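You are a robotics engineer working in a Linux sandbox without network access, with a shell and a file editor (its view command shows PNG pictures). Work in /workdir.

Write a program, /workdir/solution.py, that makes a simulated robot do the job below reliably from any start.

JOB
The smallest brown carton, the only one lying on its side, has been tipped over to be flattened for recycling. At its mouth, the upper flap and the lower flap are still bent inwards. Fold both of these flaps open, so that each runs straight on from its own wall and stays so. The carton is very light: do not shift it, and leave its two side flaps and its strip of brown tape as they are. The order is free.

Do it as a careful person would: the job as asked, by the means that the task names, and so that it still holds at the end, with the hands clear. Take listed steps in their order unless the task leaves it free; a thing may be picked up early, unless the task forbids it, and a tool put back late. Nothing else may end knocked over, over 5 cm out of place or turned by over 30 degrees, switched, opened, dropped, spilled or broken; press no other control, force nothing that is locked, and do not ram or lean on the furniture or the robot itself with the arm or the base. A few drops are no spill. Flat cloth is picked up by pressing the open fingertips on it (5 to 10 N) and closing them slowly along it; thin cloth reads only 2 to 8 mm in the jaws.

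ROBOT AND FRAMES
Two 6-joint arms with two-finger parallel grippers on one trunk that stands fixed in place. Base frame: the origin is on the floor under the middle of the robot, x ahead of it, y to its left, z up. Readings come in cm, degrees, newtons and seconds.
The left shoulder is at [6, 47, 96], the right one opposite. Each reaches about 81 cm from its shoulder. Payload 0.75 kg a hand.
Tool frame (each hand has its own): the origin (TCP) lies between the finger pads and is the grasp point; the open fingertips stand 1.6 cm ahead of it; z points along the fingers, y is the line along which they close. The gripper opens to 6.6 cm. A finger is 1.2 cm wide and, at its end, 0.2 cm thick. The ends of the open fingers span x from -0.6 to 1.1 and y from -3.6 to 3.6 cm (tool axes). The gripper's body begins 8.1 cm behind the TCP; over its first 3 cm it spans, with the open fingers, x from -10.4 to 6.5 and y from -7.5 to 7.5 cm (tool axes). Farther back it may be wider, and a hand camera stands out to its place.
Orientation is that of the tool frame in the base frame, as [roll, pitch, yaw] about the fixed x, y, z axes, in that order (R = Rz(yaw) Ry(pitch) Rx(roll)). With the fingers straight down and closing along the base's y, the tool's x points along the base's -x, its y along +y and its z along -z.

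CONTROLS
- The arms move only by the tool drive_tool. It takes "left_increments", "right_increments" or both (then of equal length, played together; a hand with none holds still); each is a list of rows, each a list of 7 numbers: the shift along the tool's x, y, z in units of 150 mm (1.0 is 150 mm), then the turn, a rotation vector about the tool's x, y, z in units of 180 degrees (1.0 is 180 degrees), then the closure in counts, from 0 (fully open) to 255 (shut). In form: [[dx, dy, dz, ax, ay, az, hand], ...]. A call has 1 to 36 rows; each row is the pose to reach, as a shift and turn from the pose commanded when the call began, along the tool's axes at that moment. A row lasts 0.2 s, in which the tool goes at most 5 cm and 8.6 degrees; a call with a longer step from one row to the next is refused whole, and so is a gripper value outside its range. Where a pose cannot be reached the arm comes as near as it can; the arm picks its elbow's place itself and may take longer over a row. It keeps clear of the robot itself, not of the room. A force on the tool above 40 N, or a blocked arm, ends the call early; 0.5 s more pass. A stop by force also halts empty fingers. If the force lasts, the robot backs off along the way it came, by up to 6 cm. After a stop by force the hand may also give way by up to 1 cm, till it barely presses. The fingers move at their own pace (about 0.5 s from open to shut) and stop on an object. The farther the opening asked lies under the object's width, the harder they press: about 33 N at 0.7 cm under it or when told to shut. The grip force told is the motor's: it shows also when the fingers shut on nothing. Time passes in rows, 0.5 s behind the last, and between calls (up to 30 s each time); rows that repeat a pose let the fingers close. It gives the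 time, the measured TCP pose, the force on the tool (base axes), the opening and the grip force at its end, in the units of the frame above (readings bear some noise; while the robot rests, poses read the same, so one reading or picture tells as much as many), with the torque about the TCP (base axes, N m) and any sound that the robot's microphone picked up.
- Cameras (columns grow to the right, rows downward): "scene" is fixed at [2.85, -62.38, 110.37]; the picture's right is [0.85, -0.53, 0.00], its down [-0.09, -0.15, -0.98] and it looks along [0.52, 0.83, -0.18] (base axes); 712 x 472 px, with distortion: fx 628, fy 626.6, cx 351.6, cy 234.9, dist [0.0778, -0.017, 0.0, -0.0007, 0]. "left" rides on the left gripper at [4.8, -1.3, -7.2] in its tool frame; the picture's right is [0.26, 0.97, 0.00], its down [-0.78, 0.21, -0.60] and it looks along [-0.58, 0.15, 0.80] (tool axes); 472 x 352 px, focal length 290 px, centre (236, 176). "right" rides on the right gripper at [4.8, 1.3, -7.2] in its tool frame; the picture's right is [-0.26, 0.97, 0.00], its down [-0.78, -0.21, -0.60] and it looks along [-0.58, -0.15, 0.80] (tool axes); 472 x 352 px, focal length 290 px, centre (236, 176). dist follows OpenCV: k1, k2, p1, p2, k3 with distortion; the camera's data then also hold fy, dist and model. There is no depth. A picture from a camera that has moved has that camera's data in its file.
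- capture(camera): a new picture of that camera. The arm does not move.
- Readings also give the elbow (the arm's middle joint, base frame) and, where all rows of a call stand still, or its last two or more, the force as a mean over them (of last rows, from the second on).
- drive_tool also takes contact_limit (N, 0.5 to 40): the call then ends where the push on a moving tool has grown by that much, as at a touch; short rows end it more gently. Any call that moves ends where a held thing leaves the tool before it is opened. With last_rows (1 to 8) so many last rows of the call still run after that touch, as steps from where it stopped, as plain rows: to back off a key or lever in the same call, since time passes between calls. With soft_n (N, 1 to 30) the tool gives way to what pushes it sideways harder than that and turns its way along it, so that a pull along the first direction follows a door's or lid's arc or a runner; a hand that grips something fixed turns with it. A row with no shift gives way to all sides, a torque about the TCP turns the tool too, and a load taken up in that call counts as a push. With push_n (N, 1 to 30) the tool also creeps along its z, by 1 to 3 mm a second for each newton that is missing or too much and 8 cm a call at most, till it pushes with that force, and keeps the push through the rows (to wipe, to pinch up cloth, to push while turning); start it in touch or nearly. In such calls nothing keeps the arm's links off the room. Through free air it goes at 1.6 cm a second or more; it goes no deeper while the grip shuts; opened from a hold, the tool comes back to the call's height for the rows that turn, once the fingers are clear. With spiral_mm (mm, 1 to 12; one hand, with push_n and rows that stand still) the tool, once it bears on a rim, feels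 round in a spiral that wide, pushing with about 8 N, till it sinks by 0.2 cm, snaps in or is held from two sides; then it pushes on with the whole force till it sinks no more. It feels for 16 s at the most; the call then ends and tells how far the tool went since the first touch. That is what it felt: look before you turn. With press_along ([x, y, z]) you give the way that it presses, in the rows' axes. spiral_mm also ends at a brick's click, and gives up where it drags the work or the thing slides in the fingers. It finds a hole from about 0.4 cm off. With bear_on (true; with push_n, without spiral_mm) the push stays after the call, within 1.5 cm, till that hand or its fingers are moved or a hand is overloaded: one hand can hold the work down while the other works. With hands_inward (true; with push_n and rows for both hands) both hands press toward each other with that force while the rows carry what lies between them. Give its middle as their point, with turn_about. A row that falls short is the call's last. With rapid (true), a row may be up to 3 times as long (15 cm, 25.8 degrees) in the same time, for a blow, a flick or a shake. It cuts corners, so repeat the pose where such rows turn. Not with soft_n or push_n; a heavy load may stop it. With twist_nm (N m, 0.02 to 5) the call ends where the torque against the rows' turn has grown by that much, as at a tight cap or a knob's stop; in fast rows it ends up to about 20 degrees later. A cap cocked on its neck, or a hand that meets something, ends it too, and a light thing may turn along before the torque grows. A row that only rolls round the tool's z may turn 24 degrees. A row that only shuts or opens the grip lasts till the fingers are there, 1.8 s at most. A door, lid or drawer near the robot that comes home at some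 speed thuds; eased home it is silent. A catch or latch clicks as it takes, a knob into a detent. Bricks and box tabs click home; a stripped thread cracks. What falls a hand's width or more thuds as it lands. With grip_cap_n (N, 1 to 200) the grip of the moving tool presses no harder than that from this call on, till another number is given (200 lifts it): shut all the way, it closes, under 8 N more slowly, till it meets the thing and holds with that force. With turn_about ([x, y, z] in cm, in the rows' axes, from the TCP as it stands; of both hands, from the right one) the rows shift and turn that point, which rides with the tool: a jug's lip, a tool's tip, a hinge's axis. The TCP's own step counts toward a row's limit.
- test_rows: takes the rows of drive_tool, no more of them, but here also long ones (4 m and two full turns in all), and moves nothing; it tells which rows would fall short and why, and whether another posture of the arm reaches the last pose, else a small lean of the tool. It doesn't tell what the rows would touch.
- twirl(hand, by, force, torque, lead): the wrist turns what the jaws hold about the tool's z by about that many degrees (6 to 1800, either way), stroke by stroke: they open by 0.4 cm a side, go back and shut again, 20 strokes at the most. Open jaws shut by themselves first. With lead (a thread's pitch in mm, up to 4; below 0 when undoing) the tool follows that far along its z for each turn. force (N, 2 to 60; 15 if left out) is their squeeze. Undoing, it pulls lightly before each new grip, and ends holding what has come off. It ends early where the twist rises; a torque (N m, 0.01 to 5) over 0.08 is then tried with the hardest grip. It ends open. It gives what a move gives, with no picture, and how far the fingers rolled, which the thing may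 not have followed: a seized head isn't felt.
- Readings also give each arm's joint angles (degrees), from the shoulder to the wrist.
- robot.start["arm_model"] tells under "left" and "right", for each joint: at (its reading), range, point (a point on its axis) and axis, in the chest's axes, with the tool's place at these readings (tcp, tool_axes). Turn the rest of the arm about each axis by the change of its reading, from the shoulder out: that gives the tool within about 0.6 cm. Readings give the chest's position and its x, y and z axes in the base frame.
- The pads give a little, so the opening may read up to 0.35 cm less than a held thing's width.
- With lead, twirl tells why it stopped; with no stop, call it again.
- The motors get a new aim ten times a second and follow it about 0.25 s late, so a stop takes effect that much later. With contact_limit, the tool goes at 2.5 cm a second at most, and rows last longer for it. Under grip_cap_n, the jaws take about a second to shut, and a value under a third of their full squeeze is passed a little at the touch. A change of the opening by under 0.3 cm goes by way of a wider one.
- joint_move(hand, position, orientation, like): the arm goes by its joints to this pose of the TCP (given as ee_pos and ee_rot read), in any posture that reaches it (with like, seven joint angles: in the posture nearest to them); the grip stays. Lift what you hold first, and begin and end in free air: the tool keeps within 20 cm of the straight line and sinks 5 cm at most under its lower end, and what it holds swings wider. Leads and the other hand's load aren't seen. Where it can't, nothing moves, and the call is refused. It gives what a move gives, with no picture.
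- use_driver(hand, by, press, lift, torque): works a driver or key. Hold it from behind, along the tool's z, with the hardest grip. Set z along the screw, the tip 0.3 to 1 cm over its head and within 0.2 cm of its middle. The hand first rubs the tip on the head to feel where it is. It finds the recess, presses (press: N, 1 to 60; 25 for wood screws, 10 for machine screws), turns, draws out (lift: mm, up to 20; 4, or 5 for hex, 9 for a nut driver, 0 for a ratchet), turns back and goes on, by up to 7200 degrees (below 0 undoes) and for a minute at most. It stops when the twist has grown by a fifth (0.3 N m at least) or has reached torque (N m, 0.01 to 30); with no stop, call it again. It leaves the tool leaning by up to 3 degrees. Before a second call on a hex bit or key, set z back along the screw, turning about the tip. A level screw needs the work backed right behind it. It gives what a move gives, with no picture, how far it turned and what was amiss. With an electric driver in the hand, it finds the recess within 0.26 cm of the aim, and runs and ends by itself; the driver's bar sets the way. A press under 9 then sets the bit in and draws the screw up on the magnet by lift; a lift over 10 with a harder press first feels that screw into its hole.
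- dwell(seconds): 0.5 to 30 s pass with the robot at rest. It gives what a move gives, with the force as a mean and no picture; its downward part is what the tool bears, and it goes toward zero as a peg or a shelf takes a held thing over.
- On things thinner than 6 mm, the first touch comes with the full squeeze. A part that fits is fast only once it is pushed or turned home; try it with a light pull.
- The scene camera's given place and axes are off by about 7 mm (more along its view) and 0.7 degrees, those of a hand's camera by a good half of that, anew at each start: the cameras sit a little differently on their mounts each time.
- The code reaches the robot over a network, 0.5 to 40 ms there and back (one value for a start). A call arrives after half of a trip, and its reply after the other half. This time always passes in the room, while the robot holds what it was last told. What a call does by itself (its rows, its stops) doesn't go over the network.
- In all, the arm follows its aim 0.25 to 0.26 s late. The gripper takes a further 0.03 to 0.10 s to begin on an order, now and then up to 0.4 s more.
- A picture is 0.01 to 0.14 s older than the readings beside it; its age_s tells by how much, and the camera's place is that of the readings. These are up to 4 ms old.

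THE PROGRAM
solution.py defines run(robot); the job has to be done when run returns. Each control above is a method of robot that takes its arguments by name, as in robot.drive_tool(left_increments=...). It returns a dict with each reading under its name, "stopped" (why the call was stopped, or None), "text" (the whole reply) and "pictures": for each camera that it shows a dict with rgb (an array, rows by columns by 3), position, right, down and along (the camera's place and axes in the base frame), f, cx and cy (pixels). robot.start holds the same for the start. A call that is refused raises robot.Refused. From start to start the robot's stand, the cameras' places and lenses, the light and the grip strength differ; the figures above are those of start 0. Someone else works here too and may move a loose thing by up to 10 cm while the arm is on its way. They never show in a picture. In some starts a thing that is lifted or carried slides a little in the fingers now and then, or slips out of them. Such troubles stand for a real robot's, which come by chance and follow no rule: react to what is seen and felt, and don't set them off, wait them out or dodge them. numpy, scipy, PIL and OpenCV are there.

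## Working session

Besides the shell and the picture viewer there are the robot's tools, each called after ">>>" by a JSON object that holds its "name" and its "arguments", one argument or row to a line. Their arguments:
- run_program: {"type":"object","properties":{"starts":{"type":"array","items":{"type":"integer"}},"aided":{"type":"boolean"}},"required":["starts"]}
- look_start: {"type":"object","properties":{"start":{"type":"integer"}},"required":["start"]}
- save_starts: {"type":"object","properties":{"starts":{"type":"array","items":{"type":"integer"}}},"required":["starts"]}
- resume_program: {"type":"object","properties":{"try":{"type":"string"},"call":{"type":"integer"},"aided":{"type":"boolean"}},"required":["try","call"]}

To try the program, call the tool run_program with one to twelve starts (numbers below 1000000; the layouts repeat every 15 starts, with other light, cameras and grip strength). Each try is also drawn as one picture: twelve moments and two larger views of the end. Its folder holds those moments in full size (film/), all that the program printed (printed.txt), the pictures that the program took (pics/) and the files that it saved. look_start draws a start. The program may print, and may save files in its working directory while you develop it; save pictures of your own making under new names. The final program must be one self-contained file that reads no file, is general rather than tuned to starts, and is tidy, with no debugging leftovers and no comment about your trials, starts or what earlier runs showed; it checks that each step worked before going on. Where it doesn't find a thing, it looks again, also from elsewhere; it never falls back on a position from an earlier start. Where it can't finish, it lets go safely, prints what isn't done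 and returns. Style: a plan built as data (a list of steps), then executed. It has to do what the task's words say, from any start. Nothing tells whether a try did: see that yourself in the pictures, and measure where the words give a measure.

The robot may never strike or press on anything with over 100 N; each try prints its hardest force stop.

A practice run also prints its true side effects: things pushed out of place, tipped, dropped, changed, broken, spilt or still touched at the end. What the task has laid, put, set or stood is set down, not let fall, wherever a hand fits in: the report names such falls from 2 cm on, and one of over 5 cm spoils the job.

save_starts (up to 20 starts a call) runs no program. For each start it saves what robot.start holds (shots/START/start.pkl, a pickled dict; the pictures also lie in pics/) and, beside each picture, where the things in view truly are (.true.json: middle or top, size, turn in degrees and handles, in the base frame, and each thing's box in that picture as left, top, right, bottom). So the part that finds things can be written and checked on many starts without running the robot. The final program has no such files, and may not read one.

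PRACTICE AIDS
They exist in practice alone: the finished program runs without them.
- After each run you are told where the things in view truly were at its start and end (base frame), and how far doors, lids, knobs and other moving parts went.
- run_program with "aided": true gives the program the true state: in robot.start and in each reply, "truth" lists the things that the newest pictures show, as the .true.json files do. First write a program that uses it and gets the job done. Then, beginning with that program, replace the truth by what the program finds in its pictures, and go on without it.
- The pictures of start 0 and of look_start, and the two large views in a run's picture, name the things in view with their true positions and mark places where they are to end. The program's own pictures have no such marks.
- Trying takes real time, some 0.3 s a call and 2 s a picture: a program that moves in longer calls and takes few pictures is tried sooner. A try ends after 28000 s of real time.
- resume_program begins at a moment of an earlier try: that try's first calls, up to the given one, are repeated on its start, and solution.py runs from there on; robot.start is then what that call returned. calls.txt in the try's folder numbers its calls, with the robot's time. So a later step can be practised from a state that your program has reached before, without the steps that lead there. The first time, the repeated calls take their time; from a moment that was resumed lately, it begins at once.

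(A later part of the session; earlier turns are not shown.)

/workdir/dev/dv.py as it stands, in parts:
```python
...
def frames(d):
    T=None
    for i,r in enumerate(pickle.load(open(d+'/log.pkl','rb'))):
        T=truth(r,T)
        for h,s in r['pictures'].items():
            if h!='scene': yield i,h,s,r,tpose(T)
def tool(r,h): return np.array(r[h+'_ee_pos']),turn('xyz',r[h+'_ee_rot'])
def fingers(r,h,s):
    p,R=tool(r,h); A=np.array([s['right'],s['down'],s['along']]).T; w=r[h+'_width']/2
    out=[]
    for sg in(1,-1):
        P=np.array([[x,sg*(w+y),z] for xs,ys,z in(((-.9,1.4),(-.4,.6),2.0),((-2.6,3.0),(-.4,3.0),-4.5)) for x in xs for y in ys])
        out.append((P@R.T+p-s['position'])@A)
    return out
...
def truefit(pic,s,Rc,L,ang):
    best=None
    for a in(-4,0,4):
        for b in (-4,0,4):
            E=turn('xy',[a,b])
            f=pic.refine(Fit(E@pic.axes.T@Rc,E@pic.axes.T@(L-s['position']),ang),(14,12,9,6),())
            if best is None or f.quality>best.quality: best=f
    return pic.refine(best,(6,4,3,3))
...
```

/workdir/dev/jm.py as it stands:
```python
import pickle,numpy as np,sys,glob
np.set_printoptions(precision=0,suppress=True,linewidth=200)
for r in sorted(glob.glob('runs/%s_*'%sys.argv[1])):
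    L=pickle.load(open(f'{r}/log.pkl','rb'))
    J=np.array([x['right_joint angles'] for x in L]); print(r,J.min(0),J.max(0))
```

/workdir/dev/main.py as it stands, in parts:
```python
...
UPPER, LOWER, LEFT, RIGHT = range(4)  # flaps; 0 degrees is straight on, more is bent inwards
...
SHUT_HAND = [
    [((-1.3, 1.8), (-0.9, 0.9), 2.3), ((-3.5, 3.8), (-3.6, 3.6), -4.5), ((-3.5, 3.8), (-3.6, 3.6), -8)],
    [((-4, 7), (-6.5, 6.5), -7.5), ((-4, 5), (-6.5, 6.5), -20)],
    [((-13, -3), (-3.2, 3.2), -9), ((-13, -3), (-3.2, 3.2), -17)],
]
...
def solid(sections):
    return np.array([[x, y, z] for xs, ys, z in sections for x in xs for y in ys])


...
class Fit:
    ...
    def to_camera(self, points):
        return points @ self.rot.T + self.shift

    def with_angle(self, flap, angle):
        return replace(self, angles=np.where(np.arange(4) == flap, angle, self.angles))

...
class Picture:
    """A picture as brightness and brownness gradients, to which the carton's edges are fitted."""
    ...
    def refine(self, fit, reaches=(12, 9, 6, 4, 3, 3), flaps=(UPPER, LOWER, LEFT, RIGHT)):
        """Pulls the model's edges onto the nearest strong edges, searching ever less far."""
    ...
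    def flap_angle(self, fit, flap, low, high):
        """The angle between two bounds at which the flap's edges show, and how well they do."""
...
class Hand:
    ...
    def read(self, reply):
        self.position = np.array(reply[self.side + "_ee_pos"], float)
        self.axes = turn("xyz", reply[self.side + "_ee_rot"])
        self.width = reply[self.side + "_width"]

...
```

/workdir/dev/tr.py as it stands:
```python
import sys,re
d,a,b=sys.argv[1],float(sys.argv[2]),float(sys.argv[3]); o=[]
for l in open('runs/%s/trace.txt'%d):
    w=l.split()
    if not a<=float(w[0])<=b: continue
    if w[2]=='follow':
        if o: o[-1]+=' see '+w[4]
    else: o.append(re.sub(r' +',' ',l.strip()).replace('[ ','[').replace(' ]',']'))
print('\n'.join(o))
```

>>> {"name": "run_program", "arguments": {
  "starts": [7,8,11,14,17,3],
  "aided": true
}}

```text
start 7: the program ran to its end; ended at 129 s after 183 calls; force stops 0; side effects: none; picture: runs/026_start7/film.png
truly, at the start (base frame, cm): small carton top front flap middle [45.8, -4.6, 74.5], turned to 43.2 degrees (shut 90.0, open 0.0); small carton top back flap middle [46.3, -4.7, 89.1], turned to 56.5 degrees (shut 90.0, open 0.0); small carton top left flap middle [44.7, 3.0, 82.0], turned to -12.7 degrees (shut 90.0, open 0.0); small carton top right flap middle [44.5, -12.7, 82.0], turned to -19.6 degrees (shut 90.0, open 0.0); small carton end panel middle [54.5, -4.8, 92.0], turned to 0.0 degrees (shut 0.0, open 88.0); small carton tape middle [55.7, -4.8, 92.6], turned -91.0 degrees; small carton far side panel middle [54.7, 2.1, 82.1], turned to -0.0 degrees (shut 0.0, open 88.0); small carton side panel middle [54.4, -11.7, 82.1], turned to -0.0 degrees (shut 0.0, open 88.0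); small carton tape length middle [59.1, -4.9, 92.2], turned to 23.3 degrees (shut 0.0, open 165.0); small carton middle [54.6, -4.8, 72.2], turned -91.0 degrees; small carton bottom front flap middle [60.9, -4.9, 75.6], turned to 90.2 degrees (shut 90.0, open 0.0)
truly, at the end (base frame, cm): small carton top front flap middle [45.0, -4.3, 72.5], turned to 6.7 degrees (shut 90.0, open 0.0); small carton top back flap middle [44.9, -4.3, 92.1], turned to -3.0 degrees (shut 90.0, open 0.0); small carton top right flap middle [44.5, -12.4, 82.0], turned to -19.6 degrees (shut 90.0, open 0.0); small carton top left flap middle [44.9, 3.3, 82.0], turned to -12.7 degrees (shut 90.0, open 0.0); small carton side panel middle [54.4, -11.6, 82.1], turned to 0.0 degrees (shut 0.0, open 88.0); small carton end panel middle [54.6, -4.7, 92.0], turned to 0.0 degrees (shut 0.0, open 88.0); small carton far side panel middle [54.9, 2.2, 82.1], turned to -0.0 degrees (shut 0.0, open 88.0); small carton tape middle [55.8, -4.7, 92.6], turned -92.0 degrees; small carton tape length middle [59.2, -4.9, 92.2], turned to 23.0 degrees (shut 0.0, open 165.0); small carton bottom back flap middle [60.9, -4.9, 88.6], turned to 89.8 degrees (shut 90.0, open 0.0); small carton bottom left flap middle [61.4, -1.4, 82.1], turned to 90.0 degrees (shut 90.0, open 0.0); small carton middle [54.7, -4.7, 72.2], turned -92.0 degrees; small carton bottom front flap middle [61.0, -4.9, 75.6], turned to 90.2 degrees (shut 90.0, open 0.0)
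truly, parts that move: small carton top front flap turns from 90 (shut) to 0 (open) degrees: 43.2 at the start, 0.1 to 43.2 on the way, 6.7 at the end; small carton top back flap turns from 90 (shut) to 0 (open) degrees: 56.5 at the start, -35.4 to 56.6 on the way, -3 at the end; small carton top left flap turns from 90 (shut) to 0 (open) degrees: -12.7 at the start, -12.7 to -12.7 on the way, -12.7 at the end; small carton top right flap turns from 90 (shut) to 0 (open) degrees: -19.6 at the start, -19.6 to -19.6 on the way, -19.6 at the end; small carton end panel turns from 0 (shut) to 88 (open) degrees: 0 at the start, 0 to 0 on the way, 0 at the end; small carton far side panel turns from 0 (shut) to 88 (open) degrees: -0 at the start, -0 to -0 on the way, -0 at the end; small carton side panel turns from 0 (shut) to 88 (open) degrees: -0 at the start, -0 to -0 on the way, 0 at the end; small carton tape length turns from 0 (shut) to 165 (open) degrees: 23.3 at the start, 23 to 23.3 on the way, 23 at the end
measure t 15.2 [ 0.   -0.14 -0.52] -0.4
gauge t 38.9 miss [ 0.15 -2.95 -1.35] [0.05, 0.06] [56.5 43.2] [0. 0. 0.]
fold_lower t 60.2 seen [55.  8.] true [ 56.6   6.7 -12.7 -19.6] shift [0. 0. 0.] tip 0.0
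fold_upper t 84.7 seen [11.  8.] true [  9.8   8.2 -12.7 -19.6] shift [0.1 0.1 0. ] tip 0.5
fold_upper t 105.0 seen [-2.  8.] true [ -4.4   9.  -12.7 -19.6] shift [0.1 0.2 0. ] tip 0.3
fold_lower t 122.1 seen [-2.  9.] true [ -3.    6.7 -12.7 -19.6] shift [0.1 0.2 0. ] tip 0.2
inspect t 129.1 seen [-2.  9.] true [ -3.    6.7 -12.7 -19.6] shift [0.1 0.2 0. ] tip 0.2
Done: the upper flap is -2 and the lower flap 9 degrees off straight.

start 8: the program ran to its end; ended at 175 s after 247 calls; force stops 0; side effects: none; picture: runs/026_start8/film.png
truly, at the start (base frame, cm): small carton top front flap middle [45.8, 0.4, 74.5], turned to 43.2 degrees (shut 90.0, open 0.0); small carton top back flap middle [46.3, 0.3, 89.1], turned to 56.5 degrees (shut 90.0, open 0.0); small carton top left flap middle [44.7, 8.0, 82.0], turned to -12.7 degrees (shut 90.0, open 0.0); small carton end panel middle [54.5, 0.2, 92.0], turned to 0.0 degrees (shut 0.0, open 88.0); small carton top right flap middle [44.5, -7.7, 82.0], turned to -19.6 degrees (shut 90.0, open 0.0); small carton far side panel middle [54.7, 7.1, 82.1], turned to -0.0 degrees (shut 0.0, open 88.0); small carton tape length middle [59.1, 0.1, 92.2], turned to 23.3 degrees (shut 0.0, open 165.0); small carton side panel middle [54.4, -6.7, 82.1], turned to -0.0 degrees (shut 0.0, open 88.0); small carton middle [54.6, 0.2, 72.2], turned -91.0 degrees
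truly, at the end (base frame, cm): small carton top front flap middle [45.3, 0.3, 72.5], turned to 6.7 degrees (shut 90.0, open 0.0); small carton top back flap middle [45.2, 0.3, 91.8], turned to 2.9 degrees (shut 90.0, open 0.0); small carton top right flap middle [45.0, -7.8, 82.0], turned to -19.6 degrees (shut 90.0, open 0.0); small carton top left flap middle [45.0, 7.9, 82.0], turned to -12.7 degrees (shut 90.0, open 0.0); small carton side panel middle [54.9, -6.7, 82.1], turned to 0.0 degrees (shut 0.0, open 88.0); small carton far side panel middle [55.0, 7.1, 82.1], turned to -0.0 degrees (shut 0.0, open 88.0); small carton end panel middle [54.9, 0.2, 92.0], turned to 0.0 degrees (shut 0.0, open 88.0); small carton tape middle [56.1, 0.2, 92.6], turned -90.0 degrees; small carton tape length middle [59.5, 0.1, 92.2], turned to 22.9 degrees (shut 0.0, open 165.0); small carton bottom back flap middle [61.3, 0.1, 88.6], turned to 89.8 degrees (shut 90.0, open 0.0); small carton bottom left flap middle [61.7, 3.6, 82.1], turned to 90.0 degrees (shut 90.0, open 0.0); small carton middle [55.0, 0.2, 72.2], turned -91.0 degrees
truly, parts that move: small carton top front flap turns from 90 (shut) to 0 (open) degrees: 43.2 at the start, 0.1 to 43.2 on the way, 6.7 at the end; small carton top back flap turns from 90 (shut) to 0 (open) degrees: 56.5 at the start, -46.2 to 56.6 on the way, 2.9 at the end; small carton top left flap turns from 90 (shut) to 0 (open) degrees: -12.7 at the start, -12.7 to -12.7 on the way, -12.7 at the end; small carton end panel turns from 0 (shut) to 88 (open) degrees: 0 at the start, 0 to 0 on the way, 0 at the end; small carton top right flap turns from 90 (shut) to 0 (open) degrees: -19.6 at the start, -19.6 to -19.6 on the way,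 -19.6 at the end; small carton far side panel turns from 0 (shut) to 88 (open) degrees: -0 at the start, -0 to -0 on the way, -0 at the end; small carton tape length turns from 0 (shut) to 165 (open) degrees: 23.3 at the start, 22.9 to 23.3 on the way, 22.9 at the end; small carton side panel turns from 0 (shut) to 88 (open) degrees: -0 at the start, -0 to -0 on the way, 0 at the end
measure t 14.9 [ 0.01  0.26 -0.15] -0.7
gauge t 38.5 miss [ 0.68 -1.42  0.07] [0.04, 0.04] [56.5 43.2] [0. 0. 0.]
fold_lower t 58.8 seen [55.  8.] true [ 56.6   6.7 -12.7 -19.6] shift [0. 0. 0.] tip 0.0
fold_upper t 87.7 seen [11.  8.] true [  8.7   8.4 -12.7 -19.6] shift [0.1 0.  0. ] tip 0.7
fold_upper t 110.3 seen [8. 8.] true [  6.7   9.3 -12.7 -19.6] shift [ 0.4 -0.1  0. ] tip 0.4
fold_upper t 136.4 seen [-13.   8.] true [-15.6  10.  -12.7 -19.6] shift [ 0.4 -0.1  0. ] tip 0.4
fold_upper t 150.3 seen [1. 8.] true [  2.5  10.2 -12.7 -19.6] shift [ 0.4 -0.1  0. ] tip 0.4
fold_lower t 168.1 seen [1. 9.] true [  2.9   6.7 -12.7 -19.6] shift [ 0.4 -0.1  0. ] tip 0.4
inspect t 175.3 seen [1. 9.] true [  2.9   6.7 -12.7 -19.6] shift [ 0.4 -0.1  0. ] tip 0.4
Done: the upper flap is 1 and the lower flap 9 degrees off straight.

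start 11: the program ran to its end; ended at 170 s after 245 calls; force stops 0; side effects: none; picture: runs/026_start11/film.png
truly, at the start (base frame, cm): small carton top front flap middle [45.8, 0.4, 74.5], turned to 43.2 degrees (shut 90.0, open 0.0); small carton top back flap middle [46.3, 0.3, 89.1], turned to 56.5 degrees (shut 90.0, open 0.0); small carton top right flap middle [44.5, -7.7, 82.0], turned to -19.6 degrees (shut 90.0, open 0.0); small carton top left flap middle [44.7, 8.0, 82.0], turned to -12.7 degrees (shut 90.0, open 0.0); small carton end panel middle [54.5, 0.2, 92.0], turned to 0.0 degrees (shut 0.0, open 88.0); small carton tape middle [55.7, 0.2, 92.6], turned -91.0 degrees; small carton side panel middle [54.4, -6.7, 82.1], turned to -0.0 degrees (shut 0.0, open 88.0); small carton tape length middle [59.1, 0.1, 92.2], turned to 23.3 degrees (shut 0.0, open 165.0); small carton far side panel middle [54.7, 7.1, 82.1], turned to -0.0 degrees (shut 0.0, open 88.0); small carton middle [54.6, 0.2, 72.2], turned -91.0 degrees; small carton bottom front flap middle [60.9, 0.1, 75.6], turned to 90.2 degrees (shut 90.0, open 0.0)
truly, at the end (base frame, cm): small carton top front flap middle [45.0, 0.2, 72.5], turned to 6.7 degrees (shut 90.0, open 0.0); small carton top back flap middle [44.9, 0.2, 91.5], turned to 6.6 degrees (shut 90.0, open 0.0); small carton top right flap middle [44.8, -7.9, 82.0], turned to -19.6 degrees (shut 90.0, open 0.0); small carton top left flap middle [44.7, 7.8, 82.0], turned to -12.7 degrees (shut 90.0, open 0.0); small carton side panel middle [54.6, -6.8, 82.1], turned to 0.0 degrees (shut 0.0, open 88.0); small carton far side panel middle [54.7, 7.0, 82.1], turned to -0.0 degrees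 (shut 0.0, open 88.0); small carton end panel middle [54.6, 0.1, 92.0], turned to 0.0 degrees (shut 0.0, open 88.0); small carton tape middle [55.8, 0.1, 92.6], turned -90.0 degrees; small carton tape length middle [59.2, 0.1, 92.2], turned to 22.9 degrees (shut 0.0, open 165.0); small carton bottom back flap middle [61.0, 0.1, 88.6], turned to 89.8 degrees (shut 90.0, open 0.0); small carton bottom left flap middle [61.3, 3.6, 82.1], turned to 90.0 degrees (shut 90.0, open 0.0); small carton middle [54.7, 0.1, 72.2], turned -90.0 degrees
truly, parts that move: small carton top front flap turns from 90 (shut) to 0 (open) degrees: 43.2 at the start, 0.2 to 43.2 on the way, 6.7 at the end; small carton top back flap turns from 90 (shut) to 0 (open) degrees: 56.5 at the start, -43.1 to 56.6 on the way, 6.6 at the end; small carton top right flap turns from 90 (shut) to 0 (open) degrees: -19.6 at the start, -19.6 to -19.6 on the way, -19.6 at the end; small carton top left flap turns from 90 (shut) to 0 (open) degrees: -12.7 at the start, -12.7 to -12.7 on the way, -12.7 at the end; small carton end panel turns from 0 (shut) to 88 (open) degrees: 0 at the start, 0 to 0 on the way, 0 at the end; small carton side panel turns from 0 (shut) to 88 (open) degrees: -0 at the start, -0 to -0 on the way, 0 at the end; small carton tape length turns from 0 (shut) to 165 (open) degrees: 23.3 at the start, 22.9 to 23.3 on the way, 22.9 at the end; small carton far side panel turns from 0 (shut) to 88 (open) degrees: -0 at the start, -0 to -0 on the way, -0 at the end
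measure t 14.8 [-0.12  0.07 -0.42] -1.1
gauge t 38.3 miss [-0.82  0.8   0.12] [0.04, 0.03] [56.5 43.2] [0. 0. 0.]
fold_lower t 59.0 seen [55.  8.] true [ 56.6   6.7 -12.7 -19.6] shift [0. 0. 0.] tip 0.0
fold_upper t 85.0 seen [12.  8.] true [  9.8   8.5 -12.7 -19.6] shift [ 0.1 -0.1  0. ] tip 0.4
fold_upper t 105.6 seen [9. 8.] true [  8.    9.  -12.7 -19.6] shift [ 0.1 -0.1  0. ] tip 0.2
fold_upper t 128.9 seen [-11.   8.] true [-12.6   9.9 -12.7 -19.6] shift [ 0.1 -0.2  0. ] tip 0.6
fold_upper t 144.6 seen [1. 8.] true [  6.3  10.1 -12.7 -19.6] shift [ 0.1 -0.2  0. ] tip 0.2
fold_lower t 162.4 seen [1. 9.] true [  6.6   6.7 -12.7 -19.6] shift [ 0.1 -0.2  0. ] tip 0.2
inspect t 169.5 seen [2. 9.] true [  6.6   6.7 -12.7 -19.6] shift [ 0.1 -0.2  0. ] tip 0.2
Done: the upper flap is 2 and the lower flap 9 degrees off straight.

start 14: the program ran to its end; ended at 130 s after 179 calls; force stops 0; side effects: none; picture: runs/026_start14/film.png
truly, at the start (base frame, cm): small carton top front flap middle [45.8, 0.4, 74.5], turned to 43.2 degrees (shut 90.0, open 0.0); small carton top back flap middle [46.3, 0.3, 89.1], turned to 56.5 degrees (shut 90.0, open 0.0); small carton top left flap middle [44.7, 8.0, 82.0], turned to -12.7 degrees (shut 90.0, open 0.0); small carton end panel middle [54.5, 0.2, 92.0], turned to 0.0 degrees (shut 0.0, open 88.0); small carton tape middle [55.7, 0.2, 92.6], turned -91.0 degrees; small carton far side panel middle [54.7, 7.1, 82.1], turned to -0.0 degrees (shut 0.0, open 88.0); small carton tape length middle [59.1, 0.1, 92.2], turned to 23.3 degrees (shut 0.0, open 165.0); small carton top right flap middle [44.5, -7.7, 82.0], turned to -19.6 degrees (shut 90.0, open 0.0); small carton side panel middle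 [54.4, -6.7, 82.1], turned to -0.0 degrees (shut 0.0, open 88.0); small carton middle [54.6, 0.2, 72.2], turned -91.0 degrees; small carton bottom front flap middle [60.9, 0.1, 75.6], turned to 90.2 degrees (shut 90.0, open 0.0)
truly, at the end (base frame, cm): small carton top front flap middle [45.0, 0.3, 72.5], turned to 6.7 degrees (shut 90.0, open 0.0); small carton top back flap middle [44.9, 0.3, 91.9], turned to 0.8 degrees (shut 90.0, open 0.0); small carton top right flap middle [44.7, -7.7, 82.0], turned to -19.6 degrees (shut 90.0, open 0.0); small carton top left flap middle [44.8, 8.0, 82.0], turned to -12.7 degrees (shut 90.0, open 0.0); small carton side panel middle [54.6, -6.7, 82.1], turned to 0.0 degrees (shut 0.0, open 88.0); small carton far side panel middle [54.8, 7.1, 82.1], turned to -0.0 degrees (shut 0.0, open 88.0); small carton end panel middle [54.6, 0.2, 92.0], turned to 0.0 degrees (shut 0.0, open 88.0); small carton tape middle [55.9, 0.2, 92.6], turned -91.0 degrees; small carton tape length middle [59.2, 0.1, 92.2], turned to 23.1 degrees (shut 0.0, open 165.0); small carton bottom back flap middle [61.0, 0.1, 88.6], turned to 89.8 degrees (shut 90.0, open 0.0); small carton bottom right flap middle [61.3, -3.4, 82.1], turned to 90.0 degrees (shut 90.0, open 0.0); small carton bottom left flap middle [61.4, 3.6, 82.1], turned to 90.0 degrees (shut 90.0, open 0.0); small carton middle [54.7, 0.2, 72.2], turned -91.0 degrees; small carton bottom front flap middle [61.0, 0.1, 75.6], turned to 90.2 degrees (shut 90.0, open 0.0)
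truly, parts that move: small carton top front flap turns from 90 (shut) to 0 (open) degrees: 43.2 at the start, 0.2 to 43.2 on the way, 6.7 at the end; small carton top back flap turns from 90 (shut) to 0 (open) degrees: 56.5 at the start, -31.5 to 56.6 on the way, 0.8 at the end; small carton top left flap turns from 90 (shut) to 0 (open) degrees: -12.7 at the start, -12.7 to -12.7 on the way, -12.7 at the end; small carton end panel turns from 0 (shut) to 88 (open) degrees: 0 at the start, 0 to 0 on the way, 0 at the end; small carton far side panel turns from 0 (shut) to 88 (open) degrees: -0 at the start, -0 to -0 on the way, -0 at the end; small carton tape length turns from 0 (shut) to 165 (open) degrees: 23.3 at the start, 23.1 to 23.3 on the way, 23.1 at the end; small carton top right flap turns from 90 (shut) to 0 (open) degrees: -19.6 at the start, -19.6 to -19.6 on the way, -19.6 at the end; small carton side panel turns from 0 (shut) to 88 (open) degrees: -0 at the start, -0 to -0 on the way, 0 at the end
measure t 14.6 [-0.22 -0.68 -0.53] -1.2
gauge t 38.4 miss [-0.8  -0.59 -0.26] [0.07, 0.04] [56.5 43.2] [0. 0. 0.]
fold_lower t 58.3 seen [55.  8.] true [ 56.6   6.7 -12.7 -19.6] shift [0. 0. 0.] tip 0.0
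fold_upper t 84.8 seen [11.  8.] true [  9.5   8.1 -12.7 -19.6] shift [0.1 0.  0. ] tip 0.4
fold_upper t 106.0 seen [1. 8.] true [ -0.4   8.7 -12.7 -19.6] shift [0.1 0.  0. ] tip 0.2
fold_lower t 122.5 seen [1. 8.] true [  0.8   6.7 -12.7 -19.6] shift [0.1 0.  0. ] tip 0.1
inspect t 129.6 seen [1. 8.] true [  0.8   6.7 -12.7 -19.6] shift [0.1 0.  0. ] tip 0.1
Done: the upper flap is 1 and the lower flap 8 degrees off straight.

start 17: the program ran to its end; ended at 158 s after 224 calls; force stops 0; side effects: none; picture: runs/026_start17/film.png
truly, at the start (base frame, cm): small carton top front flap middle [45.8, 0.3, 74.5], turned to 43.2 degrees (shut 90.0, open 0.0); small carton top back flap middle [46.3, 0.3, 89.1], turned to 56.5 degrees (shut 90.0, open 0.0); small carton top left flap middle [44.7, 8.0, 82.0], turned to -12.7 degrees (shut 90.0, open 0.0); small carton top right flap middle [44.5, -7.7, 82.0], turned to -19.6 degrees (shut 90.0, open 0.0); small carton end panel middle [54.5, 0.2, 92.0], turned to 0.0 degrees (shut 0.0, open 88.0); small carton tape middle [55.7, 0.2, 92.6], turned -91.0 degrees; small carton far side panel middle [54.7, 7.1, 82.1], turned to -0.0 degrees (shut 0.0, open 88.0); small carton tape length middle [59.1, 0.1, 92.2], turned to 23.3 degrees (shut 0.0, open 165.0); small carton side panel middle [54.4, -6.7, 82.1], turned to -0.0 degrees (shut 0.0, open 88.0); small carton middle [54.6, 0.2, 72.2], turned -91.0 degrees; small carton bottom front flap middle [60.9, 0.1, 75.6], turned to 90.2 degrees (shut 90.0, open 0.0)
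truly, at the end (base frame, cm): small carton top front flap middle [45.4, 0.2, 72.5], turned to 6.7 degrees (shut 90.0, open 0.0); small carton top back flap middle [45.3, 0.2, 92.4], turned to -7.5 degrees (shut 90.0, open 0.0); small carton top right flap middle [45.1, -7.8, 82.0], turned to -19.6 degrees (shut 90.0, open 0.0); small carton top left flap middle [45.1, 7.9, 82.0], turned to -12.7 degrees (shut 90.0, open 0.0); small carton side panel middle [55.0, -6.7, 82.1], turned to 0.0 degrees (shut 0.0, open 88.0); small carton far side panel middle [55.1, 7.1, 82.1], turned to -0.0 degrees (shut 0.0, open 88.0); small carton end panel middle [55.0, 0.2, 92.0], turned to 0.0 degrees (shut 0.0, open 88.0); small carton tape middle [56.3, 0.2, 92.6], turned -90.0 degrees; small carton tape length middle [59.6, 0.2, 92.2], turned to 23.0 degrees (shut 0.0, open 165.0); small carton bottom back flap middle [61.4, 0.1, 88.6], turned to 89.8 degrees (shut 90.0, open 0.0); small carton bottom left flap middle [61.8, 3.6, 82.1], turned to 90.0 degrees (shut 90.0, open 0.0); small carton middle [55.1, 0.2, 72.2], turned -90.0 degrees; small carton bottom front flap middle [61.4, 0.1, 75.6], turned to 90.2 degrees (shut 90.0, open 0.0)
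truly, parts that move: small carton top front flap turns from 90 (shut) to 0 (open) degrees: 43.2 at the start, 0.2 to 43.2 on the way, 6.7 at the end; small carton top back flap turns from 90 (shut) to 0 (open) degrees: 56.5 at the start, -43.2 to 56.6 on the way, -7.5 at the end; small carton top left flap turns from 90 (shut) to 0 (open) degrees: -12.7 at the start, -12.7 to -12.7 on the way, -12.7 at the end; small carton top right flap turns from 90 (shut) to 0 (open) degrees: -19.6 at the start, -19.6 to -19.6 on the way, -19.6 at the end; small carton end panel turns from 0 (shut) to 88 (open) degrees: 0 at the start, 0 to 0 on the way, 0 at the end; small carton far side panel turns from 0 (shut) to 88 (open) degrees: -0 at the start, -0 to -0 on the way, -0 at the end; small carton tape length turns from 0 (shut) to 165 (open) degrees: 23.3 at the start, 23 to 23.3 on the way, 23 at the end; small carton side panel turns from 0 (shut) to 88 (open) degrees: -0 at the start, -0 to -0 on the way, 0 at the end
measure t 15.7 [-0.49 -1.   -0.34] -3.0
gauge t 39.7 miss [-1.25  0.23  0.53] [0.05, 0.03] [56.5 43.2] [0. 0. 0.]
fold_lower t 60.8 seen [55.  9.] true [ 56.6   6.7 -12.7 -19.6] shift [0. 0. 0.] tip 0.0
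fold_upper t 87.4 seen [11.  9.] true [ 10.4   8.4 -12.7 -19.6] shift [0.1 0.  0. ] tip 0.7
fold_upper t 109.6 seen [8. 9.] true [  7.    9.1 -12.7 -19.6] shift [0.3 0.  0. ] tip 0.3
fold_upper t 133.7 seen [-8.  9.] true [ -8.3   9.9 -12.7 -19.6] shift [ 0.5 -0.1  0. ] tip 0.5
fold_lower t 150.6 seen [-8.  6.] true [ -7.5   6.7 -12.7 -19.6] shift [ 0.5 -0.1  0. ] tip 0.5
inspect t 158.0 seen [-8.  6.] true [ -7.5   6.7 -12.7 -19.6] shift [ 0.5 -0.1  0. ] tip 0.5
Done: the upper flap is -8 and the lower flap 6 degrees off straight.

start 3: the program ran to its end; ended at 132 s after 183 calls; force stops 0; side effects: none; picture: runs/026_start3/film.png
truly, at the start (base frame, cm): small carton top front flap middle [50.8, -4.6, 74.5], turned to 43.2 degrees (shut 90.0, open 0.0); small carton top back flap middle [51.3, -4.7, 89.1], turned to 56.5 degrees (shut 90.0, open 0.0); small carton top right flap middle [49.5, -12.7, 82.0], turned to -19.6 degrees (shut 90.0, open 0.0); small carton top left flap middle [49.7, 3.0, 82.0], turned to -12.7 degrees (shut 90.0, open 0.0); small carton end panel middle [59.5, -4.8, 92.0], turned to 0.0 degrees (shut 0.0, open 88.0); small carton tape middle [60.7, -4.8, 92.6], turned -91.0 degrees; small carton side panel middle [59.4, -11.7, 82.1], turned to -0.0 degrees (shut 0.0, open 88.0); small carton tape length middle [64.1, -4.9, 92.2], turned to 23.3 degrees (shut 0.0, open 165.0); small carton far side panel middle [59.7, 2.1, 82.1], turned to -0.0 degrees (shut 0.0, open 88.0); small carton bottom right flap middle [66.2, -8.4, 82.1], turned to 90.0 degrees (shut 90.0, open 0.0); small carton middle [59.6, -4.8, 72.2], turned -91.0 degrees; small carton bottom front flap middle [65.9, -4.9, 75.6],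 turned to 90.2 degrees (shut 90.0, open 0.0)
truly, at the end (base frame, cm): small carton top front flap middle [49.9, -4.4, 72.5], turned to 6.7 degrees (shut 90.0, open 0.0); small carton top back flap middle [49.9, -4.4, 92.1], turned to -2.5 degrees (shut 90.0, open 0.0); small carton top right flap middle [49.5, -12.4, 82.0], turned to -19.6 degrees (shut 90.0, open 0.0); small carton top left flap middle [49.9, 3.3, 82.0], turned to -12.7 degrees (shut 90.0, open 0.0); small carton side panel middle [59.4, -11.6, 82.1], turned to 0.0 degrees (shut 0.0, open 88.0); small carton end panel middle [59.6, -4.7, 92.0], turned to 0.0 degrees (shut 0.0, open 88.0); small carton tape middle [60.8, -4.7, 92.6], turned -92.0 degrees; small carton far side panel middle [59.8, 2.2, 82.1], turned to -0.0 degrees (shut 0.0, open 88.0); small carton tape length middle [64.2, -4.9, 92.2], turned to 23.1 degrees (shut 0.0, open 165.0); small carton bottom back flap middle [65.9, -4.9, 88.6], turned to 89.8 degrees (shut 90.0, open 0.0); small carton bottom right flap middle [66.2, -8.4, 82.1], turned to 90.0 degrees (shut 90.0, open 0.0); small carton middle [59.6, -4.7, 72.2], turned -92.0 degrees; small carton bottom left flap middle [66.4, -1.4, 82.1], turned to 90.0 degrees (shut 90.0, open 0.0); small carton bottom front flap middle [65.9, -4.9, 75.6], turned to 90.2 degrees (shut 90.0, open 0.0)
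truly, parts that move: small carton top front flap turns from 90 (shut) to 0 (open) degrees: 43.2 at the start, 0.1 to 43.2 on the way, 6.7 at the end; small carton top back flap turns from 90 (shut) to 0 (open) degrees: 56.5 at the start, -34 to 56.6 on the way, -2.5 at the end; small carton top right flap turns from 90 (shut) to 0 (open) degrees: -19.6 at the start, -19.6 to -19.6 on the way, -19.6 at the end; small carton top left flap turns from 90 (shut) to 0 (open) degrees: -12.7 at the start, -12.7 to -12.7 on the way, -12.7 at the end; small carton end panel turns from 0 (shut) to 88 (open) degrees: 0 at the start, 0 to 0 on the way, 0 at the end; small carton side panel turns from 0 (shut) to 88 (open) degrees: -0 at the start, -0 to -0 on the way, 0 at the end; small carton tape length turns from 0 (shut) to 165 (open) degrees: 23.3 at the start, 23.1 to 23.3 on the way, 23.1 at the end; small carton far side panel turns from 0 (shut) to 88 (open) degrees: -0 at the start, -0 to -0 on the way, -0 at the end
measure t 14.9 [-0.13 -0.29  0.07] 0.0
gauge t 38.5 miss [-0.16 -2.34 -1.03] [0.06, 0.05] [56.5 43.2] [0. 0. 0.]
fold_lower t 61.2 seen [56.  8.] true [ 56.6   6.7 -12.7 -19.6] shift [0. 0. 0.] tip 0.0
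fold_upper t 86.0 seen [13.  8.] true [ 11.6   8.3 -12.7 -19.6] shift [0.  0.1 0. ] tip 0.3
fold_upper t 107.1 seen [-2.  8.] true [ -3.6   9.  -12.7 -19.6] shift [0.  0.2 0. ] tip 0.2
fold_lower t 124.8 seen [-2.  9.] true [ -2.5   6.7 -12.7 -19.6] shift [0.  0.2 0. ] tip 0.2
inspect t 132.0 seen [-2.  9.] true [ -2.5   6.7 -12.7 -19.6] shift [0.  0.2 0. ] tip 0.2
Done: the upper flap is -2 and the lower flap 9 degrees off straight.
```

```bash
cd /workdir; python3 dev/jm.py 026
```

```text
runs/026_start11 [  48.  -11.    0.   71. -116.   52.    1.] [ 74.  66.   0. 123.  -0.  77. 142.]
runs/026_start14 [  48.  -12.    0.   71. -117.   52.    2.] [ 74.  65.   0. 124.  -0.  76. 143.]
runs/026_start17 [  48.  -11.    0.   71. -115.   51.    1.] [ 75.  66.   0. 124.  -0.  78. 142.]
runs/026_start3 [  41.  -15.    0.   75. -123.   46.   -8.] [ 67.  63.   0. 127.   3.  72. 146.]
runs/026_start7 [  45.  -15.    0.   81. -120.   50.   -4.] [ 73.  61.   0. 128.   1.  76. 148.]
runs/026_start8 [  48.  -11.    0.   70. -118.   50.    1.] [ 75.  66.   0. 122.  -0.  75. 143.]
```

```bash
cd /workdir; python3 dev/tr.py 026_start11 98 106; python3 dev/tr.py 026_start11 137 145;  python3 dev/tr.py 026_start8 105 110.4; python3 dev/tr.py 024_start8 108 113.5; python3 dev/tr.py 026_start17 104 109.7; python3 dev/tr.py 026_start14 101 106.1; cat dev/dv.py
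```

```text
98.6 61 r [-5.9 -0.3 19.6] lag [0.1 0.1 1.7] [-13.9 8.7] [0.1 -0.1 0.1] see -12
99.6 62 r [-5.9 -0.4 20.3] lag [0.2 0.1 1.7] [-20.1 8.7] [0.1 -0.2 0.1] see -17
100.6 63 r [-5.8 -0.5 20.8] lag [0.2 0.1 2.] [-24.6 8.8] [0.1 -0.2 0.1] see -22
101.6 64 r [-5.5 -0.4 21.5] lag [0.2 0.1 2.] [-31.7 8.9] [0.1 -0.1 0.1] see -29
102.4 65 r [-5.4 -0.4 21.8] lag [0.3 0.1 1.9] [-34. 8.9] [0.1 -0.2 0.1] see -31
105.6 66 r [-10.6 -0.5 15.2] lag [-0.2 0.1 1.2] [8. 9.] [0.1 -0.1 0.] see 9
105.6 67 fold_upper t 105.6 seen [9. 8.] true [8. 9. -12.7 -19.6] shift [0.1 -0.1 0.] tip 0.2
137.9 92 r [-5.3 -0.3 22.2] lag [-0.2 -0.1 -0.7] [-12.6 9.9] [0.1 -0.2 0.] see -11
138.9 93 r [-5.5 -0.4 21.7] lag [-0.1 -0. -0.8] [-8.1 9.9] [0.1 -0.2 0.] see -9
139.9 94 r [-5.5 -0.4 21.1] lag [-0.2 -0. -0.7] [-1.8 10.] [0.1 -0.2 0.] see -4
140.7 95 r [-5.6 -0.3 20.9] lag [-0.2 -0.1 -0.8] [-0.1 10.] [0.1 -0.2 0.] see -3
141.4 96 r [-5.7 -0.4 20.5] lag [-0.2 0. -0.7] [3.8 10.] [0.1 -0.2 0.] see 0.0
144.6 97 r [-10.7 -0.6 23.7] lag [-0.2 0.3 1.8] [6.3 10.1] [0.1 -0.2 0.] see 1
144.6 98 fold_upper t 144.6 seen [1. 8.] true [6.3 10.1 -12.7 -19.6] shift [0.1 -0.2 0.] tip 0.2 see 9
105.8 66 r [-7.2 1.9 22.3] lag [0.3 0.1 2.3] [-27.7 8.8] [0.1 0. 0.1] see -23
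106.8 67 r [-7. 1.8 22.9] lag [0.2 0.1 2.4] [-33. 8.9] [0.1 0. 0.1] see -29
110.3 68 r [-12.5 1.8 15.6] lag [-0.1 0.2 1.7] [6.7 9.3] [0.4 -0.1 0.] see 8
110.3 69 fold_upper t 110.3 seen [8. 8.] true [6.7 9.3 -12.7 -19.6] shift [0.4 -0.1 0.] tip 0.4
108.3 65 r [-6.7 0.9 22.4] lag [0.2 0.1 2.3] [-30.2 9.] [0.1 0.1 0.1] see -26
109.1 66 r [-6.6 0.9 22.8] lag [0.3 0.1 2.3] [-32. 9.1] [0.1 0.1 0.] see -28
110.0 67 r [-6.5 0.9 22.9] lag [0.3 0.1 2.4] [-33.7 9.1] [0.1 0.1 0.1] see -29
113.4 68 r [-12. 0.8 15.7] lag [-0. 0.1 1.7] [-2.9 9.3] [0.1 0.1 0.] see 0.0
113.4 69 fold_upper t 113.4 seen [0. 8.] true [-2.9 9.3 -12.7 -19.6] shift [0.1 0.1 0.] tip 0.2 see 8
104.5 64 r [-5.7 -0.9 21.] lag [0.2 0.2 2.2] [-26.9 8.9] [0.1 -0.2 0.1] see -26
105.3 65 r [-5.6 -0.7 21.3] lag [0.2 0. 2.2] [-29.1 9.] [0.2 0. 0.1] see -27
106.3 66 r [-5.4 -0.6 21.9] lag [0.2 -0.2 1.9] [-34.6 9.] [0.1 -0.1 0.1] see -31
109.6 67 r [-11. -0.9 14.6] lag [-0.1 0.2 1.8] [7. 9.1] [0.3 0. 0.] see 8
109.6 68 fold_upper t 109.6 seen [8. 9.] true [7. 9.1 -12.7 -19.6] shift [0.3 0. 0.] tip 0.3
101.8 63 r [-5.9 0.1 21.6] lag [0.1 0.2 2.2] [-25.4 8.5] [0.2 0. 0.1] see -21
102.8 64 r [-5.7 0.1 22.3] lag [0.1 0.1 2.2] [-31.5 8.6] [0.2 0. 0.1] see -29
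106.0 65 r [-10.8 0.2 15.3] lag [-0.3 -0. 1.5] [-0.4 8.7] [0.1 0. 0.] see 1
106.0 66 fold_upper t 106.0 seen [1. 8.] true [-0.4 8.7 -12.7 -19.6] shift [0.1 0. 0.] tip 0.2 see 8
import sys; sys.path.insert(0,'dev')
from main import *
import pickle,glob
np.set_printoptions(precision=2,suppress=True,linewidth=200)
def truth(r,prev=None):
    T={t['name'].replace('small carton','').strip():t for t in r['truth']}
    T={**(prev or {}),**T}
    return T
def tpose(T):
    U=np.array(T['top back flap']['pivot']);L=np.array(T['top front flap']['pivot'])
    y=np.array(T['top left flap']['pivot'])-T['top right flap']['pivot']
    y=unit(unit(y)+unit(np.array(T['top front flap']['axis'],float)))
    z=np.array([0,0,1.]); x=unit(np.cross(y,z))
    return np.array([x,np.cross(z,x),z]).T,L,np.array([T['top %s flap'%k]['now'] for k in('back','front','left','right')])
def frames(d):
    T=None
    for i,r in enumerate(pickle.load(open(d+'/log.pkl','rb'))):
        T=truth(r,T)
        for h,s in r['pictures'].items():
            if h!='scene': yield i,h,s,r,tpose(T)
def tool(r,h): return np.array(r[h+'_ee_pos']),turn('xyz',r[h+'_ee_rot'])
def fingers(r,h,s):
    p,R=tool(r,h); A=np.array([s['right'],s['down'],s['along']]).T; w=r[h+'_width']/2
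    out=[]
    for sg in(1,-1):
        P=np.array([[x,sg*(w+y),z] for xs,ys,z in(((-.9,1.4),(-.4,.6),2.0),((-2.6,3.0),(-.4,3.0),-4.5)) for x in xs for y in ys])
        out.append((P@R.T+p-s['position'])@A)
    return out
def draw(pic,s,fit,z=3,crop=True):
    im=np.clip((s['rgb']/255.)**.7*255*(0.7+.3*pic.free[...,None]),0,255).astype(np.uint8)
    im=cv2.resize(im,None,fx=z,fy=z,interpolation=cv2.INTER_CUBIC)
    P,W,_=outline(fit.angles,.8); px,n,seen,st=pic.profiles(fit,P,W,np.arange(-1,1.1))
    for p,k,q in zip(px,seen,st.max(1)):
        if k: cv2.circle(im,tuple(int(v) for v in (p+.5)*z),1+(z>2),(0,255,0) if q>.3 else (255,0,0),-1)
    if crop:
        c=((px.min(0)+px.max(0))/2*z); im=cv2.getRectSubPix(im,(270*z,270*z),(float(c[0]),float(c[1])))
    return np.ascontiguousarray(im[::-1,::-1])
def sheet(ims,cols,out='pics/m.png'):
    while len(ims)%cols: ims.append(np.zeros_like(ims[0]))
    cv2.imwrite(out,np.vstack([np.hstack(ims[i:i+cols]) for i in range(0,len(ims),cols)])[...,::-1])
def truefit(pic,s,Rc,L,ang):
    best=None
    for a in(-4,0,4):
        for b in (-4,0,4):
            E=turn('xy',[a,b])
            f=pic.refine(Fit(E@pic.axes.T@Rc,E@pic.axes.T@(L-s['position']),ang),(14,12,9,6),())
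            if best is None or f.quality>best.quality: best=f
    return pic.refine(best,(6,4,3,3))
if __name__=='__main__':
    ims=[]
    for d in sorted(glob.glob('runs/009*')):
        F=list(frames(d))
        for i,h,s,r,(Rc,L,ang) in F[:3]+F[-2:]:
            pic=Picture(s,fingers(r,h,s)); f=truefit(pic,s,Rc,L,ang)
            A=Rc@f.rot.T; E=A@pic.axes.T; p,R=tool(r,h); eye=L+Rc@f.eye
            print(d[-2:],i,h,'q %.2f'%f.quality,'ang',f.angles-ang,'eye',eye-s['position'],'tcp',eye+E@(p-s['position'])-p,'rot',Rotation.from_matrix(E).as_rotvec(degrees=True))
            if d.endswith('t7') and i!=1: ims.append(draw(pic,s,f))
    sheet(ims,2)
```

```bash
cd /workdir; cat > dev/t11.py <<'E'
from dv import *
from multiprocessing import Pool
def one(d):
    out=[]
    idx=[]
    lines=open(d+'/trace.txt').read().splitlines()
    for l in lines:
        w=l.split()
        if w[2] in('fold_upper','inspect','fold_lower'): idx.append(int(w[1]))
    for i,h,s,r,(Rc,L,ang) in frames(d):
        if i in idx and ang[0]<30:
            pic=Picture(s,fingers(r,h,s)); f=truefit(pic,s,Rc,L,ang)
            p,R=tool(r,'right' if h=='left' else 'left')
            cov=[f.to_camera((p+solid(q)@R.T-L)@Rc) for q in SHUT_HAND]
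            out.append((d,i,s,fingers(r,h,s)+cov,f,ang))
    return out
if __name__=='__main__':
    D=sorted(glob.glob('runs/02[1-46]_*'))
    R=sum(Pool(8).map(one,D),[]); pickle.dump(R,open('dev/rest.pkl','wb')); print(len(R))
E
python3 dev/t11.py; cat > dev/t12.py <<'E'
from dv import *
R=pickle.load(open('dev/rest.pkl','rb')); rows=[]
for d,i,s,cov,f,ang in R:
    pic=Picture(s,cov); f=pic.refine(replace(f,angles=np.r_[ang[:2],f.angles[2:]]),(6,4,3),())
    a,q=pic.flap_angle(f,UPPER,-45,80); rows.append((ang[0],a-ang[0],d[5:]+':%d'%i))
rows.sort()
print(' | '.join('%.1f %+.1f'%r[:2] for r in rows))
print([r for r in rows if abs(r[1]-1.5)>3])
E
python3 dev/t12.py
```

```text
87
-15.6 -2.4 | -14.2 -3.8 | -12.6 -0.4 | -8.3 -0.7 | -7.5 -0.5 | -7.5 -0.5 | -4.7 -0.3 | -4.4 -0.6 | -3.6 -0.4 | -3.5 -0.5 | -3.3 +0.3 | -3.2 +0.2 | -3.2 +0.2 | -3.2 +0.2 | -3.2 +0.2 | -3.2 +0.2 | -3.2 +0.2 | -3.0 +0.0 | -3.0 +0.0 | -2.9 -0.1 | -2.9 -0.1 | -2.6 -0.4 | -2.6 -0.4 | -2.5 -0.5 | -2.5 -0.5 | -2.1 +0.1 | -2.1 +0.1 | -2.1 +0.1 | -2.1 +0.1 | -1.8 -0.2 | -1.8 -0.2 | -1.6 -0.4 | -1.6 -0.4 | -1.0 +0.0 | -1.0 +0.0 | -0.8 -0.2 | -0.8 -0.2 | -0.4 -0.6 | 0.2 -0.2 | 0.2 -0.2 | 0.2 -0.2 | 0.2 -0.2 | 0.8 -0.8 | 0.8 -0.8 | 0.8 +0.2 | 0.8 +0.2 | 1.2 -0.2 | 1.2 -0.2 | 1.2 -0.2 | 1.5 -0.5 | 1.5 -0.5 | 2.0 +0.0 | 2.5 -0.5 | 2.9 +0.1 | 2.9 +0.1 | 3.0 -1.0 | 3.0 -1.0 | 3.0 +0.0 | 3.0 +0.0 | 5.1 -0.1 | 6.3 -0.3 | 6.4 -0.4 | 6.6 +0.4 | 6.6 +0.4 | 6.7 +0.3 | 6.9 +0.1 | 6.9 +0.1 | 7.0 +0.0 | 7.5 +0.5 | 8.0 +0.0 | 8.1 -0.1 | 8.1 -0.1 | 8.3 -0.3 | 8.5 -0.5 | 8.7 +0.3 | 9.1 -0.1 | 9.5 -0.5 | 9.5 +0.5 | 9.8 +0.2 | 9.8 +0.2 | 9.8 +0.2 | 10.4 -0.4 | 10.6 +0.4 | 11.6 +0.4 | 13.3 -0.3 | 13.4 -0.4 | 13.4 -0.4
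[(np.float64(-15.6), np.float64(-2.4000000000000004), '026_start8:91'), (np.float64(-14.2), np.float64(-3.8000000000000007), '023_start12:120')]
```

```bash
cd /workdir; cat > dev/t12.py <<'E'
from dv import *
from multiprocessing import Pool
R=pickle.load(open('dev/rest.pkl','rb'))
def one(x):
    d,i,s,cov,f,ang=x; pic=Picture(s,cov); o=[]
    for stale in(-30,-5,-3,0,4):
        g=pic.refine(replace(f,angles=np.r_[ang[0]+stale,8,f.angles[2:]]),(6,4,3),())
        a,q=pic.flap_angle(g,UPPER,-45,80)
        h=pic.refine(g.with_angle(UPPER,a),(6,4,3),(UPPER,))
        k=pic.refine(h,(6,4,3),(UPPER,))
        o.append([a-ang[0],h.angles[0]-ang[0],k.angles[0]-ang[0]])
    return o
E=np.array(Pool(8).map(one,R))
print('mean',E.mean(0).T,'min',E.min(0).T,'max',E.max(0).T,'sd',E.std(0).T,sep='\n')
for x,e in zip(R,E):
    if abs(e[:,1]).max()>2: print(x[0],x[1],x[5][0],e[:,0],e[:,1])
E
python3 dev/t12.py
```

```text
mean
[[-0.44 -3.81 -2.39 -0.21  2.32]
 [-0.78 -1.45 -1.23 -0.71 -0.3 ]
 [-0.82 -1.06 -0.99 -0.8  -0.72]]
min
[[-7.8  -5.8  -4.8  -3.8  -4.8 ]
 [-7.66 -7.23 -7.02 -6.59 -7.03]
 [-7.59 -7.53 -7.56 -7.44 -7.56]]
max
[[ 2.5  -3.   -1.7   0.5   3.8 ]
 [ 1.76  0.7   0.98  1.25  2.08]
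 [ 1.34  1.21  1.19  1.39  1.51]]
sd
[[1.52 0.45 0.45 0.57 1.05]
 [1.52 1.12 1.19 1.33 1.37]
 [1.53 1.41 1.43 1.48 1.49]]
runs/021_start14 73 3.0 [-3. -4. -3. -1.  2.] [-2.65 -2.66 -2.65 -2.38 -1.97]
runs/021_start14 75 3.0 [-3. -5. -3. -1.  2.] [-2.81 -2.86 -2.7  -2.7  -2.24]
runs/021_start14 77 3.0 [-2. -4. -3.  0.  3.] [-1.96 -2.18 -1.92 -1.77 -1.61]
runs/023_start12 120 -14.2 [-7.8 -5.8 -4.8 -3.8 -4.8] [-7.66 -7.23 -7.02 -6.59 -7.03]
runs/023_start12 130 0.2 [-1.2 -4.2 -2.2 -0.2  1.8] [-1.72 -2.03 -1.89 -1.29 -0.12]
runs/023_start7 65 0.2 [-0.2 -4.2 -2.2 -0.2  2.8] [-1.33 -2.03 -1.71 -1.39 -0.37]
runs/024_start12 66 0.2 [-1.2 -4.2 -2.2 -0.2  2.8] [-1.93 -2.03 -1.88 -1.6   0.68]
runs/024_start7 67 -3.5 [-1.5 -3.5 -2.5 -0.5  2.5] [-1.98 -2.09 -2.1  -1.82 -1.58]
runs/024_start8 69 -2.9 [-1.1 -4.1 -2.1 -0.1  1.9] [-2.03 -2.1  -2.05 -1.81 -1.55]
runs/024_start8 83 -1.6 [-0.4 -3.4 -2.4 -0.4  2.6] [-1.68 -2.06 -1.94 -1.76 -1.49]
runs/024_start8 85 -1.6 [-0.4 -3.4 -2.4 -0.4  1.6] [-2.02 -2.11 -2.05 -1.98 -1.81]
runs/026_start14 66 -0.4 [-2.6 -4.6 -2.6 -0.6  2.4] [-2.3  -2.44 -2.35 -2.   -1.08]
runs/026_start14 81 0.8 [-1.8 -4.8 -2.8 -0.8  2.2] [-2.35 -2.62 -2.4  -2.18 -0.82]
runs/026_start14 83 0.8 [-1.8 -3.8 -2.8 -0.8  2.2] [-2.29 -2.47 -2.29 -2.1  -0.83]
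runs/026_start17 88 -8.3 [-2.7 -3.7 -2.7 -0.7  0.3] [-2.06 -2.39 -1.99 -1.93 -1.63]
runs/026_start17 103 -7.5 [-1.5 -3.5 -2.5 -0.5  1.5] [-1.98 -2.12 -2.06 -1.88 -1.47]
runs/026_start17 105 -7.5 [-2.5 -4.5 -2.5 -0.5 -0.5] [-2.4  -2.56 -2.47 -2.27 -2.07]
runs/026_start7 83 -3.0 [-1. -4. -2.  0.  2.] [-1.98 -2.23 -2.16 -1.64 -1.56]
runs/026_start7 85 -3.0 [-1. -4. -2.  0.  2.] [-1.91 -2.22 -2.13 -1.57 -1.56]
runs/026_start8 91 -15.6 [-4.4 -4.4 -3.4 -2.4 -1.4] [-5.23 -5.39 -4.64 -3.23 -3.12]
runs/026_start8 99 2.5 [ 2.5 -3.5 -2.5 -0.5  3.5] [ 1.76 -1.56 -1.77  1.18  2.08]
```

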